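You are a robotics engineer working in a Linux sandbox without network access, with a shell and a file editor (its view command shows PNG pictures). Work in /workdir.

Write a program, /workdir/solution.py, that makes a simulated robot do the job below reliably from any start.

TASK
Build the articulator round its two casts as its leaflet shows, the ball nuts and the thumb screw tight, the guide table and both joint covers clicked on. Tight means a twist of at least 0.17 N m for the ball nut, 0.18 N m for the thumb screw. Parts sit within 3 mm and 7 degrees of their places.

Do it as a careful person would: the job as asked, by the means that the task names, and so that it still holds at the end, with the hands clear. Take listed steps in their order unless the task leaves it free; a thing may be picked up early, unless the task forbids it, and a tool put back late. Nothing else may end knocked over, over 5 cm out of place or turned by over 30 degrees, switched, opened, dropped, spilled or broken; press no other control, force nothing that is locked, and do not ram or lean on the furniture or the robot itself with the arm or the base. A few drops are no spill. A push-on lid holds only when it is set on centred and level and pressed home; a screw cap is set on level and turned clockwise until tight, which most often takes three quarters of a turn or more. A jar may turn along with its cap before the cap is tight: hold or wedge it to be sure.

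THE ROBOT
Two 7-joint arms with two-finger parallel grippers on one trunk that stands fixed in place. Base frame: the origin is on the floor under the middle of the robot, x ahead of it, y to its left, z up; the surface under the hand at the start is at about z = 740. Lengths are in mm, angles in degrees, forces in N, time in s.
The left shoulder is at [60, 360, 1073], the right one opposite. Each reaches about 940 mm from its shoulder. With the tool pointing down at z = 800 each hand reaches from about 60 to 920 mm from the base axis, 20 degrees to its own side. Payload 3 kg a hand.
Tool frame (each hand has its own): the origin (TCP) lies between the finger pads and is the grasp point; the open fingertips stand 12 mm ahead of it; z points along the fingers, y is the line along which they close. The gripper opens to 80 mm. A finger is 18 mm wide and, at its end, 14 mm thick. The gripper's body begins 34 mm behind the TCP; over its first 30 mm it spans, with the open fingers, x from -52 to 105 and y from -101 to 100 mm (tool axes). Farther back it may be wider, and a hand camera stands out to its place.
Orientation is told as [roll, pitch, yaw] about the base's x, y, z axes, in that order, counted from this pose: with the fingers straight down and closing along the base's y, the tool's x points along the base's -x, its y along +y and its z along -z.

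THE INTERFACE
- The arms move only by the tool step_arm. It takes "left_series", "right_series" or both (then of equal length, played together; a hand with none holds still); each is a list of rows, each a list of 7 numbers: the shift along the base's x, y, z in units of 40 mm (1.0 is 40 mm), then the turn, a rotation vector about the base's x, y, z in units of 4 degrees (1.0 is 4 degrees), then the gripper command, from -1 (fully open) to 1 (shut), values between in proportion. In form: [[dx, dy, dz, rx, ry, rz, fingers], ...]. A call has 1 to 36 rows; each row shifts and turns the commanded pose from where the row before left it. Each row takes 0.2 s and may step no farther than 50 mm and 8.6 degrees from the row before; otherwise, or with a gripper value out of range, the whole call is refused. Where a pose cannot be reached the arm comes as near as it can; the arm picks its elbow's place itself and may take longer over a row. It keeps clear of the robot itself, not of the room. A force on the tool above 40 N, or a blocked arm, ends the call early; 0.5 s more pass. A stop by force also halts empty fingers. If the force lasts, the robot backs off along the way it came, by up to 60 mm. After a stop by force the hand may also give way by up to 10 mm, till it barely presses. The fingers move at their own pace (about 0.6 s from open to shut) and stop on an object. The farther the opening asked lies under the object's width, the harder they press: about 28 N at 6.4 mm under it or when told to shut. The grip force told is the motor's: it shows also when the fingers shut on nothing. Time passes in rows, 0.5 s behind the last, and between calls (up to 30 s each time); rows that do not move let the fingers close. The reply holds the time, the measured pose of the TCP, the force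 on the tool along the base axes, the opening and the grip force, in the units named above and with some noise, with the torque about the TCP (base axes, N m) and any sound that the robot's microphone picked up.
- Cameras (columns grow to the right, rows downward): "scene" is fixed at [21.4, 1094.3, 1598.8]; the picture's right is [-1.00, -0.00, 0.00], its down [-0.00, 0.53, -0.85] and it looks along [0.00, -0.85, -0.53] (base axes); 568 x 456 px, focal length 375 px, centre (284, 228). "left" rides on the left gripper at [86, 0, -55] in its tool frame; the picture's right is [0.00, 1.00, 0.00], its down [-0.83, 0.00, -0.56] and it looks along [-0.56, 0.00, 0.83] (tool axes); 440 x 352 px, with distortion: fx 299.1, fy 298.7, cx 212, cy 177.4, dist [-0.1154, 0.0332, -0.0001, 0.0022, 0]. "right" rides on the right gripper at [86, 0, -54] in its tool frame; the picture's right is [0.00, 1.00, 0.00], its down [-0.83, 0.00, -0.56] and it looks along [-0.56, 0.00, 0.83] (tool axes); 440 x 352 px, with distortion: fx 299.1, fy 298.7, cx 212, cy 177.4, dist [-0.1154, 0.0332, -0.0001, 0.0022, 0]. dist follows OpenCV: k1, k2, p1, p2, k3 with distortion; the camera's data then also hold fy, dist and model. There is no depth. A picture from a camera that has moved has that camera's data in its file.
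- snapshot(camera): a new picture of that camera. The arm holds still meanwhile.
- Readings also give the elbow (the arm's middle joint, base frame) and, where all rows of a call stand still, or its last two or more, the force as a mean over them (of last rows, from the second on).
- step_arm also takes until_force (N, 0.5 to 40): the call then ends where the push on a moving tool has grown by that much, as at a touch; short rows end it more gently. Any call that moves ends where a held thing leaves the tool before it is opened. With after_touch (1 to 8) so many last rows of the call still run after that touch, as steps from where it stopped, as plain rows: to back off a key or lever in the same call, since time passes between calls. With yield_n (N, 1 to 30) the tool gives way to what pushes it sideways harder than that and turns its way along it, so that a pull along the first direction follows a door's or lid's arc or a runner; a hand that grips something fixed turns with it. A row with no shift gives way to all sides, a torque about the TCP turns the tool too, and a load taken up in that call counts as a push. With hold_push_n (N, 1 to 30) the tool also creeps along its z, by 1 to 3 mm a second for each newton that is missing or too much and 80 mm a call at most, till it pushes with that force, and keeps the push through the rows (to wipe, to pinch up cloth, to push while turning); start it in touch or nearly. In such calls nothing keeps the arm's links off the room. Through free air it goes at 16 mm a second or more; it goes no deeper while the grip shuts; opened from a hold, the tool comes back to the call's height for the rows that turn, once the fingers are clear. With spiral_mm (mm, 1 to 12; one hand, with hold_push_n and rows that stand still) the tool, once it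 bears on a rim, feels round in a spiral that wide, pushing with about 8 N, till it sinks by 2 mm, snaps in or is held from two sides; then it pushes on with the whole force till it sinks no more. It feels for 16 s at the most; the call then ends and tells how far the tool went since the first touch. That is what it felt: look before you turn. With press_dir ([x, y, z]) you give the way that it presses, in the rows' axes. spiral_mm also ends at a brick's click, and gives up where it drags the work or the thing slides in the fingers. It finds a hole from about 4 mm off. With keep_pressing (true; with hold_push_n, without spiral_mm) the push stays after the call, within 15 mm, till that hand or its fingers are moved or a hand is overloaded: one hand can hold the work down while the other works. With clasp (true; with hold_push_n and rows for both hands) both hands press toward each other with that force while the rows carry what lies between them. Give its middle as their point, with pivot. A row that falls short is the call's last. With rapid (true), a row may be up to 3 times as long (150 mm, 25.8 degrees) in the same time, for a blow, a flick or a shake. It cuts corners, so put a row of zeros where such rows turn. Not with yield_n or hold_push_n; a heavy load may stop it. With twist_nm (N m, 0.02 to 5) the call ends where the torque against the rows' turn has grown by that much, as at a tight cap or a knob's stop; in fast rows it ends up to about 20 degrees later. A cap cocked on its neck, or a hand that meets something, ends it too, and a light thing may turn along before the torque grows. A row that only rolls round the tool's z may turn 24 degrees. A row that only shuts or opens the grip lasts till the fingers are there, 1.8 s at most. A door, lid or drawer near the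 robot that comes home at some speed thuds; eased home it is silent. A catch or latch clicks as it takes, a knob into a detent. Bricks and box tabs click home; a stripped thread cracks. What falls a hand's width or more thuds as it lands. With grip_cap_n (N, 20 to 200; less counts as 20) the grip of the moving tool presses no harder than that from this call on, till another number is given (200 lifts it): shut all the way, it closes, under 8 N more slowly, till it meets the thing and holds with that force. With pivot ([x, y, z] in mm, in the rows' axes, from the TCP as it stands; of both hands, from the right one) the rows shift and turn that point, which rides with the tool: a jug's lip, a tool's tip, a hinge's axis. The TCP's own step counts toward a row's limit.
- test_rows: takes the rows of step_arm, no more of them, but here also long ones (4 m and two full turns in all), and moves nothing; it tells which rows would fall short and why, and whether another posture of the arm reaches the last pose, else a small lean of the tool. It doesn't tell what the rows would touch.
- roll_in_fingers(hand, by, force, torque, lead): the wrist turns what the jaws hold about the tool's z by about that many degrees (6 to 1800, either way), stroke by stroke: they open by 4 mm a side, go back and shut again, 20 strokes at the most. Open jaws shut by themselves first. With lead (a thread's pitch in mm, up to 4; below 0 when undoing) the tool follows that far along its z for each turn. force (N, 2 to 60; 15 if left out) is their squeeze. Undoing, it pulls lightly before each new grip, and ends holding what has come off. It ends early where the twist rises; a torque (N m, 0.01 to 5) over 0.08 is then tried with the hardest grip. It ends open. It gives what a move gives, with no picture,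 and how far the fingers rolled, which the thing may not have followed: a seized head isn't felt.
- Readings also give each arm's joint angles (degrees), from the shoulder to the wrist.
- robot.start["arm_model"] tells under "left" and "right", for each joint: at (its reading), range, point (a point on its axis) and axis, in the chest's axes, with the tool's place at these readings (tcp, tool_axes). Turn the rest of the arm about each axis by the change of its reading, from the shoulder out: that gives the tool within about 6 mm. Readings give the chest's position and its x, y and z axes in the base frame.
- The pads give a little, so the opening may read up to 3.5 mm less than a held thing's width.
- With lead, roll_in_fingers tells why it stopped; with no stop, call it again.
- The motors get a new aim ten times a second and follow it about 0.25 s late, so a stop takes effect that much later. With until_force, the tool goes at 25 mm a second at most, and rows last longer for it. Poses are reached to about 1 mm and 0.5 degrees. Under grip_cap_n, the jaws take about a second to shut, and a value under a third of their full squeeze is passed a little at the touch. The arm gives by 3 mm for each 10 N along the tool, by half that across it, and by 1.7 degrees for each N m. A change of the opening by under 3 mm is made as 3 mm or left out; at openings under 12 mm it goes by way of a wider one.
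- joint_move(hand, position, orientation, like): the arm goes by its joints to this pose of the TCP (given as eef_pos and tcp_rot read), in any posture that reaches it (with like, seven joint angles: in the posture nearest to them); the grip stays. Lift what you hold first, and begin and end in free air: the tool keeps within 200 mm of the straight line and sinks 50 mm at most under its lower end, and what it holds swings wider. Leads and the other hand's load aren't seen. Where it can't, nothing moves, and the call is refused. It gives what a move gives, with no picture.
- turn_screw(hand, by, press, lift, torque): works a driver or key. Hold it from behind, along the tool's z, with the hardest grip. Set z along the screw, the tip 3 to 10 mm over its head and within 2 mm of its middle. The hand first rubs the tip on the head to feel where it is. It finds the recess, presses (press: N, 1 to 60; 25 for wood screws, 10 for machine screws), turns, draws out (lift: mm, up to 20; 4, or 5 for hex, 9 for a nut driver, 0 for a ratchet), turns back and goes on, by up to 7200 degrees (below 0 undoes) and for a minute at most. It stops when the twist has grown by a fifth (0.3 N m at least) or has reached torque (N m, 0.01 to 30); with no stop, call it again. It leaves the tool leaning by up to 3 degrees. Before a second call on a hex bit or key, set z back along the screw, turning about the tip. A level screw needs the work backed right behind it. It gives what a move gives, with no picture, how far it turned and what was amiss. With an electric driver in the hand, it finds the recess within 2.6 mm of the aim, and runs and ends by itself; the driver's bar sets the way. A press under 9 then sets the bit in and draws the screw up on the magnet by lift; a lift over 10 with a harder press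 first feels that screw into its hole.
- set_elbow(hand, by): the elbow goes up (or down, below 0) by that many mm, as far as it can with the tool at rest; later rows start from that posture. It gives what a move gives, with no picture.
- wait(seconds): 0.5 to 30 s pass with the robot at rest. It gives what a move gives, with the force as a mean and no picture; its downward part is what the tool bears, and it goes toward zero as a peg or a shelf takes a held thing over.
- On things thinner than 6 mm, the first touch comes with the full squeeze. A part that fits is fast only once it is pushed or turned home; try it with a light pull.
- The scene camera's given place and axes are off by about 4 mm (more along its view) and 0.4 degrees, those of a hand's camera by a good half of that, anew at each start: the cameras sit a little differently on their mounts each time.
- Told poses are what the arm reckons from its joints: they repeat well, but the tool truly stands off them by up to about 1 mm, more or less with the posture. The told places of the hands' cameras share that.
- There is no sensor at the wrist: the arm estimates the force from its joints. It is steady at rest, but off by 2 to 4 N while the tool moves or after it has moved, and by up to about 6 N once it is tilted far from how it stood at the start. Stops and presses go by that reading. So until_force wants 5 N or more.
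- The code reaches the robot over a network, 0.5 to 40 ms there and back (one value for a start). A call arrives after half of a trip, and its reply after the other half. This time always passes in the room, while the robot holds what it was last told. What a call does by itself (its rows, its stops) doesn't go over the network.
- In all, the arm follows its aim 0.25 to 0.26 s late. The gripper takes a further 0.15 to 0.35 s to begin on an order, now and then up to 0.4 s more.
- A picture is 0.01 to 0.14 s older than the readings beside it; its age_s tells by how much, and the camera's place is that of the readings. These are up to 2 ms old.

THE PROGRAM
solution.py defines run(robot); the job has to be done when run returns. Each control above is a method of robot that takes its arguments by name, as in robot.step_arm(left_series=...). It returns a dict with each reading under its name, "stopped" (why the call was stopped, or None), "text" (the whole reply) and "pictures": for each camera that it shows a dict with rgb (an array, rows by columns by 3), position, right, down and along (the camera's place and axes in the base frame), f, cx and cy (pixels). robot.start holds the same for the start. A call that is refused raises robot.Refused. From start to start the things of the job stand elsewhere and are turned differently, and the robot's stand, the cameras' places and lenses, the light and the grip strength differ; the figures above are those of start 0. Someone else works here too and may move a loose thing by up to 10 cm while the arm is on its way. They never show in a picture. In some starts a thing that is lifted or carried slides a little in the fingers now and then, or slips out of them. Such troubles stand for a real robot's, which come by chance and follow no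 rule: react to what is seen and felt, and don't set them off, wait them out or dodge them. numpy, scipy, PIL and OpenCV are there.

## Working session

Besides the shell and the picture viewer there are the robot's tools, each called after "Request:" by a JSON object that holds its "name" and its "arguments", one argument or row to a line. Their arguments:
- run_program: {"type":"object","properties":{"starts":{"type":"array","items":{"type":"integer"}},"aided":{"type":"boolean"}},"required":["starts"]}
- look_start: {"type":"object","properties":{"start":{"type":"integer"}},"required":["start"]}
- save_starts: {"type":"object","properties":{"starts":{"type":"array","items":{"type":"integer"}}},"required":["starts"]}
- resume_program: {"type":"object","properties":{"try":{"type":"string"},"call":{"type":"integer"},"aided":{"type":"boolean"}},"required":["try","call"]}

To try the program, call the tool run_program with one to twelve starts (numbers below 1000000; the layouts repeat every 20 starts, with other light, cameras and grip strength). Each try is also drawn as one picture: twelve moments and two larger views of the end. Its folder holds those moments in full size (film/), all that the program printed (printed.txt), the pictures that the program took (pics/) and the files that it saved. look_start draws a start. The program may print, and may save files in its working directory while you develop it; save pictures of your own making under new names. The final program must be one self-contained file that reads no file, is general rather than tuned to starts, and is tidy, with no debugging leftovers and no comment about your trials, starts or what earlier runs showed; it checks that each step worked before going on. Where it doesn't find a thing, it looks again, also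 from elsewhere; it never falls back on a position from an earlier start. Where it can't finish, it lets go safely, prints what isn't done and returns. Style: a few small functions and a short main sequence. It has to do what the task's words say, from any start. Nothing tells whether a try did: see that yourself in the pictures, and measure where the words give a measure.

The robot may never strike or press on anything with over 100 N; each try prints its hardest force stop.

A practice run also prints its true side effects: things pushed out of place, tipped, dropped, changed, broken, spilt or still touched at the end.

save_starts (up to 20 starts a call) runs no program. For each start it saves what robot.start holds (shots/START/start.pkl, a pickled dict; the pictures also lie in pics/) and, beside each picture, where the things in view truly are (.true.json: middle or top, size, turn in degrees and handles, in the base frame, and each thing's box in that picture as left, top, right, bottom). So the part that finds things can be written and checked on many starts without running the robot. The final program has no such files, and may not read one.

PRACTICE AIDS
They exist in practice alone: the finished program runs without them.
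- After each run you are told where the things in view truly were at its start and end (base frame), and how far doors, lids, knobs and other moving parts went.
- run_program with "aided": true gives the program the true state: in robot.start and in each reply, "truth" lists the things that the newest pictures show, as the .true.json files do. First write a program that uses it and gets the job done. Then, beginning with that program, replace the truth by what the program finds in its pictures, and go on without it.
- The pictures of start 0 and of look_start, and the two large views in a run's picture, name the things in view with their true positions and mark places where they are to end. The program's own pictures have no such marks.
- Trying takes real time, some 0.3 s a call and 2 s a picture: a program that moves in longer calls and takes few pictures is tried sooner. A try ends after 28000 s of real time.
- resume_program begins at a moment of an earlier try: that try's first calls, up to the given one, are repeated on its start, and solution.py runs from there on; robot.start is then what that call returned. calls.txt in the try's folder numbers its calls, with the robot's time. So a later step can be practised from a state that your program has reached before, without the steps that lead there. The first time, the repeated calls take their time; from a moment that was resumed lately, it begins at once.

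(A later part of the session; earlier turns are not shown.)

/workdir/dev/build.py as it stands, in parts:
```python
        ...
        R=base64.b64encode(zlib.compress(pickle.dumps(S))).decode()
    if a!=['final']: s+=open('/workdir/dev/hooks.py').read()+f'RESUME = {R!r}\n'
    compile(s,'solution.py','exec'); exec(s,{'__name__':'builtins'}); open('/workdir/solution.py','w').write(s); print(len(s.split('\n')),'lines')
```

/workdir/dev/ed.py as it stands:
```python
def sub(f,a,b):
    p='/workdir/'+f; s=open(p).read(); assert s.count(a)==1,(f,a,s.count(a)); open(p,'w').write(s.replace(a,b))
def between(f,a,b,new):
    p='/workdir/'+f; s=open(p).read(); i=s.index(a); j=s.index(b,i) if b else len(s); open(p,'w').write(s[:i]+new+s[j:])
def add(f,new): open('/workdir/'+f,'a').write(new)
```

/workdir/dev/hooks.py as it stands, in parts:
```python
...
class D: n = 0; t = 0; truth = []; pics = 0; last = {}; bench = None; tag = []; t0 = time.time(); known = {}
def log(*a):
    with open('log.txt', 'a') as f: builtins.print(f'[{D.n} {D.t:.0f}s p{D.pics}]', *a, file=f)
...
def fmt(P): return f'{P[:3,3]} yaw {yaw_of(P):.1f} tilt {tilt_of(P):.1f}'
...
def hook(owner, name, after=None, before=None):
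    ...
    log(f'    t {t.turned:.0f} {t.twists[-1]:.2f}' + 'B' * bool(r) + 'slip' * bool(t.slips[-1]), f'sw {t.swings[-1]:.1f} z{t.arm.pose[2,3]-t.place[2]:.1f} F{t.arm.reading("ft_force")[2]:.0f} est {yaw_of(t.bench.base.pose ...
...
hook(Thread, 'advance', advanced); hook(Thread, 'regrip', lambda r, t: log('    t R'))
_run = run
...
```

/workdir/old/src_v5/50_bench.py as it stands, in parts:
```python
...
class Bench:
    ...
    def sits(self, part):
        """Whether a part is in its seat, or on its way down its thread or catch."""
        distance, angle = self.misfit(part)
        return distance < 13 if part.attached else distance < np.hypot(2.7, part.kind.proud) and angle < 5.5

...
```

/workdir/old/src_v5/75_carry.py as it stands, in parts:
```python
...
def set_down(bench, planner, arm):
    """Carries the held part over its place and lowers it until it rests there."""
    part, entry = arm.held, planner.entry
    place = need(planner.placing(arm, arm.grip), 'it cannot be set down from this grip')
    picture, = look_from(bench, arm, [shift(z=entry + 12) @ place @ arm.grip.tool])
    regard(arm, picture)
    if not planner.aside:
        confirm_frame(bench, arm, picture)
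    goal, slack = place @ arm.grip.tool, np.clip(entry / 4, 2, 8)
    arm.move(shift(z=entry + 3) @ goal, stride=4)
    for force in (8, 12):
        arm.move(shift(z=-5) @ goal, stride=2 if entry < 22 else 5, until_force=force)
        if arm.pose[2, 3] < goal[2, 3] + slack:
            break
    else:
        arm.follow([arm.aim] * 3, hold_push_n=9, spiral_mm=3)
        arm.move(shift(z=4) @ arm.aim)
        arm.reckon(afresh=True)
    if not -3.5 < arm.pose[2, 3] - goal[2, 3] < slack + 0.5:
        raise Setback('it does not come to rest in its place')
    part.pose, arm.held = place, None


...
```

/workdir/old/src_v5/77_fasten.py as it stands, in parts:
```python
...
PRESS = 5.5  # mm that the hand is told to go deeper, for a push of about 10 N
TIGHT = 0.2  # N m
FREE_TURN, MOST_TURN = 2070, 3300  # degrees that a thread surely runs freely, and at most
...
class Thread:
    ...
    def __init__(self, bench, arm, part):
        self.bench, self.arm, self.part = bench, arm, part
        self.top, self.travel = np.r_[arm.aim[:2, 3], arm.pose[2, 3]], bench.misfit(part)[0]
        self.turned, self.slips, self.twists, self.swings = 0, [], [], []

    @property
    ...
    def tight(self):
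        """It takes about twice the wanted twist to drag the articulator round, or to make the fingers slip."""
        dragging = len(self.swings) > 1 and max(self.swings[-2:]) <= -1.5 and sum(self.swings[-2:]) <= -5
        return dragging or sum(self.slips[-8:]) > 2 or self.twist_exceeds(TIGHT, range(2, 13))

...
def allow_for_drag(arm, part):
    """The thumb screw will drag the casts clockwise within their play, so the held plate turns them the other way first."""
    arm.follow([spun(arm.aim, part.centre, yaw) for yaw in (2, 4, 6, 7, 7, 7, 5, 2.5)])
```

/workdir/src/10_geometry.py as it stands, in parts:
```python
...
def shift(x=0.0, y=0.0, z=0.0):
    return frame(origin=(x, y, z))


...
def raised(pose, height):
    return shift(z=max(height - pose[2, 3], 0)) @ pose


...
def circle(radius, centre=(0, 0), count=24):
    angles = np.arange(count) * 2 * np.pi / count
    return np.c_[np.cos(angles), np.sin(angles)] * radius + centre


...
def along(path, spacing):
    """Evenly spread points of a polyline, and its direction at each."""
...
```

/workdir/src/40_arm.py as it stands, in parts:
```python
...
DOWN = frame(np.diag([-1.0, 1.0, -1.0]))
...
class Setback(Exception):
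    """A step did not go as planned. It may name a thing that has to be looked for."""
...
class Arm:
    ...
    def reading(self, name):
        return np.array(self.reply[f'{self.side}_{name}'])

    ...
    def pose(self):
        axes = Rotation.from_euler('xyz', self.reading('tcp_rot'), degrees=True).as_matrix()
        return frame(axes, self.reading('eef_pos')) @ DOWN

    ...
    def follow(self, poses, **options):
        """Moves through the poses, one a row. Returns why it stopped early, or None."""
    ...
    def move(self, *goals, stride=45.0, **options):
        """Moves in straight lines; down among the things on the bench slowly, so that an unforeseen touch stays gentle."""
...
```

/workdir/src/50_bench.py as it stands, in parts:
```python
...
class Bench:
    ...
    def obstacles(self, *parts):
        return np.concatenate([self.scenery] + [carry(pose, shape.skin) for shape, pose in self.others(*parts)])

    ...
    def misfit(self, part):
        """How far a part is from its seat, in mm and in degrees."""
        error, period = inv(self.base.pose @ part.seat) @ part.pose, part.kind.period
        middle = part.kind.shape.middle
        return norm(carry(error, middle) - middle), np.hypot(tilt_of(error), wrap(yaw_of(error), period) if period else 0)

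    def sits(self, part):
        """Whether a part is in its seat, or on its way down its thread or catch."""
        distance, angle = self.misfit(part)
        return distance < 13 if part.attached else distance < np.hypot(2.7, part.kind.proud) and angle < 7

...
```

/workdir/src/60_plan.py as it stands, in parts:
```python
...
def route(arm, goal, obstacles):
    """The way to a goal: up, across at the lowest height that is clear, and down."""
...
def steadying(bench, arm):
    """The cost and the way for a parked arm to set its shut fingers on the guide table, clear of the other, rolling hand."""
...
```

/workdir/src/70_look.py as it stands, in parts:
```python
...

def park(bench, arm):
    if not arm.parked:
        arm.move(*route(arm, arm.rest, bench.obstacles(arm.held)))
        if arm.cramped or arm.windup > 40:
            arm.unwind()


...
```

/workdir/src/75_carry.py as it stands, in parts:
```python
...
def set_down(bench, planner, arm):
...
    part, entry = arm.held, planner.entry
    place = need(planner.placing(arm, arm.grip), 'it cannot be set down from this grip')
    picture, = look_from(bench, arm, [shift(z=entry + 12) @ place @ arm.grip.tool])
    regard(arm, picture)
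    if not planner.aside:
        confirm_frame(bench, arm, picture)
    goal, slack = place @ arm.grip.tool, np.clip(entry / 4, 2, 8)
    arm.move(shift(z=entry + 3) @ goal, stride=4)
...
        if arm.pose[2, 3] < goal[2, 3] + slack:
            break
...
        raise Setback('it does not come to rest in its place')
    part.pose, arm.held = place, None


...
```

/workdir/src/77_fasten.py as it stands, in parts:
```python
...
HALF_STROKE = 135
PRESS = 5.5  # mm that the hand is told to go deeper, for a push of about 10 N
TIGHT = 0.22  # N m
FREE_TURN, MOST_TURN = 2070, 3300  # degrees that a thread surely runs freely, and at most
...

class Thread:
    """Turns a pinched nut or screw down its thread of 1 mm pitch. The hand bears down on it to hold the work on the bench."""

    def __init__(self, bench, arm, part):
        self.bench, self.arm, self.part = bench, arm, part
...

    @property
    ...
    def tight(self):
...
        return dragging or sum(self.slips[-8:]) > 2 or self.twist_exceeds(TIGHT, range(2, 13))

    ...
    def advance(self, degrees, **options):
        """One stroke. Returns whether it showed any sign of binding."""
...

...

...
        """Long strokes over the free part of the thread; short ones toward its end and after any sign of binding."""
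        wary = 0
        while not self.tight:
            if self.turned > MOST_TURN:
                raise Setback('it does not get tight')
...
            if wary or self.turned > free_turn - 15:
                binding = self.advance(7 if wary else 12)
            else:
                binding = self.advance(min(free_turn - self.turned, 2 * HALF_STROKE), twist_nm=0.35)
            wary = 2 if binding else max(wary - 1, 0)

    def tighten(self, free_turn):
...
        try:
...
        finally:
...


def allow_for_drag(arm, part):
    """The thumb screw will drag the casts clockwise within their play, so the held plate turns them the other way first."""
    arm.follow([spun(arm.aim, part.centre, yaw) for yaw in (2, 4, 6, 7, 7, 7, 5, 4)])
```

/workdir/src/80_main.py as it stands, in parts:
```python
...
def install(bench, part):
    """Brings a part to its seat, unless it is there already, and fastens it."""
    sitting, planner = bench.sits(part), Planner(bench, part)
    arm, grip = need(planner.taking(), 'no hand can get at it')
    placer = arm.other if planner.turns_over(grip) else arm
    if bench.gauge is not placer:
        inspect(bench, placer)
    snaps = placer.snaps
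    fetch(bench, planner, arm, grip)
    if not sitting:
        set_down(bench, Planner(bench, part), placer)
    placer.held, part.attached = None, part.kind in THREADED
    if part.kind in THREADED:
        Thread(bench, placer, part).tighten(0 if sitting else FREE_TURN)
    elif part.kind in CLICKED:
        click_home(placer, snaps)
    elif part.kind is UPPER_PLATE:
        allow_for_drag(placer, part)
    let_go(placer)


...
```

```bash
cd /workdir && cat > /tmp/e.py <<'EOF'
exec(open('/workdir/dev/ed.py').read())
f='src/77_fasten.py'
sub(f,'''        self.top, self.travel = np.r_[arm.aim[:2, 3], arm.pose[2, 3]], bench.misfit(part)[0]
        self.turned, self.slips, self.twists, self.swings = 0, [], [], []
''','''        self.top = np.r_[arm.aim[:2, 3], max(arm.pose[2, 3], (part.pose @ arm.grip.tool)[2, 3] - 0.3)]
        self.travel, self.turned = bench.misfit(part)[0], 0
        self.slips, self.twists, self.swings = [], [], []
        self.helping = None  # the way by which the other hand has come to hold the articulator
''')
sub(f,'''        """It takes about twice the wanted twist to drag the articulator round, or to make the fingers slip."""
        dragging = len(self.swings) > 1 and max(self.swings[-2:]) <= -1.5 and sum(self.swings[-2:]) <= -5
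''','''        """It takes more than the wanted twist to make the fingers slip, or to drag the articulator along."""
        dragging = len(self.swings) > 1 and max(self.swings[-2:]) <= -1.5 and sum(self.swings[-2:]) <= -7
''')
between(f,'    def tighten(self','def allow_for_drag','''    def steady(self):
        """Has the other hand hold the articulator down, if there is room for it."""
        helper = self.arm.other
        self.helping = steadying(self.bench, helper)[1]
        if self.helping:
            before, touching = self.helping
            helper.opening, self.swings = 0, []
            helper.move(before, shift(z=10) @ touching)
            helper.move(shift(z=-3) @ touching, stride=2, until_force=8)
            helper.follow([shift(z=-2.5) @ helper.aim])

    def run_down(self, free_turn):
        """Long strokes over the free part of the thread; short ones toward its end and after any sign of binding."""
        wary = 0
        while not self.tight:
            if self.turned > MOST_TURN:
                raise Setback('it does not get tight')
            if wary and not self.helping and self.swings[-1] <= -1.5:
                self.steady()
            if wary or self.turned > free_turn - 15:
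                binding = self.advance(7 if wary else 12)
            else:
                binding = self.advance(min(free_turn - self.turned, 2 * HALF_STROKE), twist_nm=0.35)
            wary = 2 if binding else max(wary - 1, 0)

    def tighten(self, free_turn):
        helper = self.arm.other
        try:
            self.run_down(free_turn)
        finally:
            if self.helping:
                helper.move(shift(z=14) @ helper.aim, self.helping[0], helper.rest)


''')
sub(f,'(2, 4, 6, 7, 7, 7, 5, 2.5)','(2, 4, 6, 7, 7, 7, 5, 4)')
sub(f,'TIGHT = 0.2  #','TIGHT = 0.22  #')
sub('src/50_bench.py','and angle < 5.5','and angle < 7')
between('src/75_carry.py','    for force in (8, 12):',"    part.pose, arm.held = place, None",'''    for attempt, offset in enumerate([(0, 0), (0, 0), *circle(1.4, count=6)[[0, 3, 1, 4, 2, 5]]]):
        if attempt > 1:
            arm.move(shift(z=2) @ arm.aim, raised(shift(*offset) @ goal, arm.aim[2, 3] + 2), stride=2)
        arm.move(shift(*offset, -5) @ goal, stride=2 if entry < 22 else 5, until_force=12 if attempt else 8)
        if arm.pose[2, 3] < goal[2, 3] + slack:
            break
    if not -3.5 < arm.pose[2, 3] - goal[2, 3] < slack:
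        raise Setback('it does not come to rest in its place')
''')
sub('src/75_carry.py','"""Carries the held part over its place and lowers it until it rests there."""','"""Carries the held part over its place and lowers it until it rests there. If it catches, it is tried a little aside."""')
sub('dev/hooks.py',"hook(Thread, 'advance', advanced);","hook(Thread, 'steady', lambda r, t: log('  steady', t.helping and (fmt(t.helping[1] @ DOWN), (t.arm.other.pose - t.helping[1])[:3, 3], t.arm.other.reading('ft_force'), t.arm.other.reading('joint angles'))))\nhook(Thread, 'advance', advanced);")
EOF
python3 /tmp/e.py && OMP_NUM_THREADS=1 python3 dev/build.py; sed -n '1,58p' src/10_geometry.py; cat src/30_vision.py
```

```text
1852 lines
import itertools
from dataclasses import dataclass, replace
from functools import cached_property, lru_cache
from operator import itemgetter

import cv2
import numpy as np
from scipy import ndimage
from scipy.spatial import ConvexHull, cKDTree
from scipy.spatial.transform import Rotation

UP = np.array([0.0, 0.0, 1.0])


# ---------------------------------------------------------------- geometry

def frame(axes=np.eye(3), origin=(0, 0, 0)):
    pose = np.eye(4)
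    pose[:3, :3], pose[:3, 3] = axes, origin
    return pose


def shift(x=0.0, y=0.0, z=0.0):
    return frame(origin=(x, y, z))


def turn(axis, degrees):
    i, j = {'x': (1, 2), 'y': (2, 0), 'z': (0, 1)}[axis]
    c, s = np.cos(np.radians(degrees)), np.sin(np.radians(degrees))
    pose = np.eye(4)
    pose[i, i], pose[i, j], pose[j, i], pose[j, j] = c, -s, s, c
    return pose


def inv(pose):
    return frame(pose[:3, :3].T, -pose[:3, :3].T @ pose[:3, 3])


def carry(pose, points):
    return np.asarray(points) @ pose[:3, :3].T + pose[:3, 3]


def norm(vectors):
    return np.linalg.norm(vectors, axis=-1)


def unit(vectors):
    return vectors / np.maximum(norm(vectors), 1e-9)[..., None]


def moved(pose, step):
    """The pose after a step: a shift and a rotation vector (radians) about its origin."""
    return frame(Rotation.from_rotvec(step[3:]).as_matrix() @ pose[:3, :3], pose[:3, 3] + step[:3])


def step_between(start, end):
    spin = Rotation.from_matrix(end[:3, :3] @ start[:3, :3].T).as_rotvec()
    return np.r_[end[:3, 3] - start[:3, 3], spin]


# ---------------------------------------------------------------- seeing

OPPONENT = np.array([[0.33, 0.34, 0.33], [0.9, -0.9, 0.0], [0.45, 0.45, -0.9]], np.float32)
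ON_BENCH = (30, 30, 0.01, 0.01, 0.01, 30)  # how far a fit may go: mm along and degrees about x, y, z
IN_HAND = (10, 1, 10, 0.05, 20, 0.05)
IN_GROOVE = (0.1, 0.1, 10, 0.01, 0.01, 0.01)
FREE = (30, 30, 30, 30, 30, 30)


class Picture:
    """A hand camera's picture, white-balanced on the grey in it."""

    def __init__(self, data, tool, mount, fingers):
        self.data, self.tool, self.pose, self.fingers = data, tool, tool @ mount, fingers
        self.focal = np.array([data['f'], data.get('fy', data['f'])])
        self.centre = np.array([data['cx'], data['cy']])
        self.dist = np.array(data.get('dist', np.zeros(5)), float)
        rgb = np.asarray(data['rgb'], np.float32)
        self.size = np.array(rgb.shape[1::-1])
        some = rgb[::4, ::4].reshape(-1, 3)
        grey = some[(np.ptp(some, axis=1) < 0.25 * some.max(1)) & (some.max(1) > 0.5 * np.percentile(some, 90))]
        self.rgb = cv2.GaussianBlur(rgb / np.median(grey if len(grey) > 50 else some + 1, axis=0), (0, 0), 0.6)

    def project(self, points):
        """The pixels of points, and which of them lie in the picture."""
        local = carry(inv(self.pose), points)
        depth = np.maximum(local[..., 2], 1)
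        x, y = local[..., 0] / depth, local[..., 1] / depth
        r2 = np.minimum(x * x + y * y, 2)
        k1, k2, p1, p2, k3 = self.dist
        gain = 1 + r2 * (k1 + r2 * (k2 + r2 * k3))
        pixels = np.stack([x * gain + 2 * p1 * x * y + p2 * (r2 + 2 * x * x),
                           y * gain + 2 * p2 * x * y + p1 * (r2 + 2 * y * y)], -1) * self.focal + self.centre
        return pixels, (r2 < 2) & (depth > 1) & (pixels > 2).all(-1) & (pixels < self.size - 3).all(-1)

    def shows(self, points, others=()):
        """Which points are in the picture and not behind the fingers or other things."""
        eye = self.pose[:3, 3]
        seen = self.project(points)[1]
        for shape, pose in [(self.fingers, self.tool)] * bool(self.fingers) + list(others):
            local, local_eye = carry(inv(pose), points), carry(inv(pose), eye)
            near = seen & (norm(np.cross(unit(local - local_eye), shape.middle - local_eye)) < shape.radius)
            if near.any():
                seen[near] = ~shape.hides(local[near], local_eye)
        return seen

    def mask(self, things=()):
        """A picture that is 0 where the fingers or the things are and 1 elsewhere."""
        mask = np.ones(self.rgb.shape[:2], np.uint8)
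        for shape, pose in [(self.fingers, self.tool), *things]:
            for corners in shape.corners:
                pixels, inside = self.project(carry(pose, corners))
                if inside.any():
                    cv2.fillConvexPoly(mask, cv2.convexHull(pixels.round().astype(np.int32)), 0)
        return cv2.erode(mask, np.ones((7, 7), np.uint8))

    def contour(self, shape, pose, others=()):
        lines, open_ = shape.contour(carry(inv(pose), self.pose[:3, 3]))
        lines = lines[open_]
        return lines[self.shows(carry(pose, lines[:, :3]), others)]

    def contrasts(self, lines, pose, reach):
        """Edge contrast at half-pixel steps across the lines; also their pixels and normals."""
        points = carry(pose, lines[:, :3])
        pixels = self.project(points)[0]
        ways = unit(self.project(points + 0.1 * lines[:, 3:6] @ pose[:3, :3].T)[0] - pixels)
        normals = ways[:, ::-1] * (1, -1)
        across = np.arange(-reach - 1, reach + 1.1, 0.5)
        grid = pixels[:, None] + across[:, None] * normals[:, None]
        profile = sum(sample(self.rgb, grid + k * ways[:, None]) for k in (-1, 0, 1)) @ OPPONENT.T / 3
        return norm(profile[:, 2:] - profile[:, :-2]), pixels, normals

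    def match(self, lines, pose, reach):
        """For each point of the lines: the nearest strong edge's pixel, the normal, and a weight."""
        contrast, pixels, normals = self.contrasts(lines, pose, reach)
        before, middle, after = contrast[:, :-2], contrast[:, 1:-1], contrast[:, 2:]
        across = np.arange(-reach, reach + 0.1, 0.5)
        worth = np.where((middle >= before) & (middle > after), clarity(middle), 0)
        best = np.arange(len(lines)), (worth * np.exp(-(across / reach) ** 2)).argmax(1)
        bend = np.minimum((before - 2 * middle + after)[best], -1e-6)
        offset = across[best[1]] + np.clip(0.25 * (before - after)[best] / bend, -0.5, 0.5)
        return pixels + offset[:, None] * normals, normals, worth[best] * lines[:, 6]


def sample(image, pixels):
    pixels = pixels.astype(np.float32)
    return cv2.remap(image, pixels[..., 0], pixels[..., 1], cv2.INTER_CUBIC, borderMode=cv2.BORDER_REPLICATE)


def clarity(contrast):
    return contrast ** 2 / (contrast ** 2 + 0.05 ** 2)


def edge_equations(picture, lines, pose, reach):
    """Weighted offsets of the seen edges from the lines, their rates of change with a shift, and the points."""
    found, normals, weights = picture.match(lines, pose, reach)
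    points = carry(pose, lines[:, :3])
    pixels = picture.project(points + np.r_[np.zeros((1, 3)), 0.01 * np.eye(3)][:, None])[0]
    offsets = ((found - pixels[0]) * normals).sum(1)
    rates = ((pixels[1:] - pixels[0]) * normals).sum(2).T / 0.01
    weights = np.sqrt(weights) / (1 + (2.5 * offsets / reach) ** 2)
    return offsets * weights, rates * weights[:, None], points


def stiffness(freedom):
    return np.diag(1 / np.r_[freedom[:3], np.radians(freedom[3:])] ** 2)


def fit(shape, pose, pictures, freedom=ON_BENCH, others=(), pivot=None):
    """Moves a shape, along and about the axes of a pivot, until its contour lies on the pictures' edges."""
    start = pivot = shift(*pose[:3, 3]) if pivot is None else pivot
    offset = inv(pivot) @ pose
    basis = np.kron(np.eye(2), pivot[:3, :3])
    prior = basis @ stiffness(freedom) @ basis.T
    for count, reach in enumerate((7, 4, 3, 2, 1.5, 1.5)):
        if count % 2 == 0:
            contours = [picture.contour(shape, pivot @ offset, others) for picture in pictures]
        left, right = prior.copy(), prior @ step_between(pivot, start)
        for picture, lines in zip(pictures, contours):
            if len(lines):
                offsets, rates, points = edge_equations(picture, lines, pivot @ offset, reach)
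                rows = np.c_[rates, np.cross(points - pivot[:3, 3], rates)]
                left += rows.T @ rows
                right += rows.T @ offsets
        pivot = moved(pivot, np.linalg.solve(left, right))
    return pivot @ offset


def support(shape, pose, pictures, others=()):
    """The share of a shape's contour that lies on edges in the pictures."""
    found, total = 0.0, 10.0
    for picture in pictures:
        lines = picture.contour(shape, pose, others)
        if len(lines):
            pixels, _, weights = picture.match(lines, pose, 2)
            offsets = norm(pixels - picture.project(carry(pose, lines[:, :3]))[0])
            slack = 0.8 + 80 / norm(picture.pose[:3, 3] - pose[:3, 3])
            found += weights @ np.exp(-(offsets / slack) ** 2)
            total += lines[:, 6].sum()
    return found / total


def best_fit(shape, guesses, pictures, freedom, others=(), pivot=None):
    """The support and the pose of the best of the fits from several guesses."""
    poses = [fit(shape, guess, pictures, freedom, others, pivot) for guess in guesses]
    return max(((support(shape, pose, pictures, others), pose) for pose in poses), key=itemgetter(0))


def swing(shape, pose, axis, picture, others):
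    """By how many degrees a shape stands turned about an upright axis from a pose; 0 unless that shows clearly."""
    lines, yaws = picture.contour(shape, pose, others), np.arange(-20, 20.1, 0.5)
    if len(lines) < 10:
        return 0
    merits = [picture.match(lines, spun(pose, axis, yaw), 1)[2].sum() for yaw in yaws]
    merits = ndimage.gaussian_filter1d(merits, 1.5)
    return yaws[merits.argmax()] * (merits.max() > 1.3 * np.median(merits))
```

```bash
cd /workdir && cat > /tmp/e.py <<'EOF'
exec(open('/workdir/dev/ed.py').read())
f='src/77_fasten.py'
sub(f,'''        self.helping = None  # the way by which the other hand has come to hold the articulator
''','')
between(f,'    def steady(self','def allow_for_drag','''    def tighten(self, free_turn):
        """Long strokes over the free part of the thread; short ones toward its end and after any sign of binding."""
        wary = 0
        while not self.tight:
            if self.turned > MOST_TURN:
                raise Setback('it does not get tight')
            if wary or self.turned > free_turn - 15:
                binding = self.advance(7 if wary else 12)
            else:
                binding = self.advance(min(free_turn - self.turned, 2 * HALF_STROKE), twist_nm=0.35)
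            wary = 2 if binding else max(wary - 1, 0)


''')
sub(f,'class Thread:','''@contextmanager
def held_down(bench, arm):
    """Has a free hand hold the articulator down meanwhile, if there is room for it."""
    way = steadying(bench, arm)[1]
    try:
        if way:
            arm.opening = 0
            arm.move(way[0], shift(z=10) @ way[1])
            arm.move(shift(z=-3) @ way[1], stride=2, until_force=8)
            arm.follow([shift(z=-2.5) @ arm.aim])
        yield
    finally:
        if way:
            park(bench, arm, [shift(z=14) @ arm.aim, way[0], arm.rest])


class Thread:''')
sub('src/10_geometry.py','from dataclasses','from contextlib import contextmanager\nfrom dataclasses')
sub('src/70_look.py','def park(bench, arm):','def park(bench, arm, way=None):')
sub('src/70_look.py','arm.move(*route(arm, arm.rest, bench.obstacles(arm.held)))','arm.move(*way or route(arm, arm.rest, bench.obstacles(arm.held)))')
sub('src/80_main.py','''        Thread(bench, placer, part).tighten(0 if sitting else FREE_TURN)
''','''        with held_down(bench, placer.other):
            Thread(bench, placer, part).tighten(0 if sitting else FREE_TURN)
''')
between('dev/hooks.py',"hook(Thread, 'steady'","hook(Thread, 'advance'","""hook(G, 'steadying')
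def helper(t, *a):
    w, h = D.last['steadying'][1], t.arm.other
    log('  steady', h.side, w and f"{fmt(w[1] @ DOWN)} d{(h.pose - w[1])[:3, 3]} F{h.reading('ft_force')} q{h.reading('joint angles')}")
hook(Thread, 'tighten', lambda r, t, *a: log('  helper F', t.arm.reply[t.arm.other.side + '_ft_force']), helper)
""")
EOF
python3 /tmp/e.py && OMP_NUM_THREADS=1 python3 dev/build.py
```

```text
1852 lines
```

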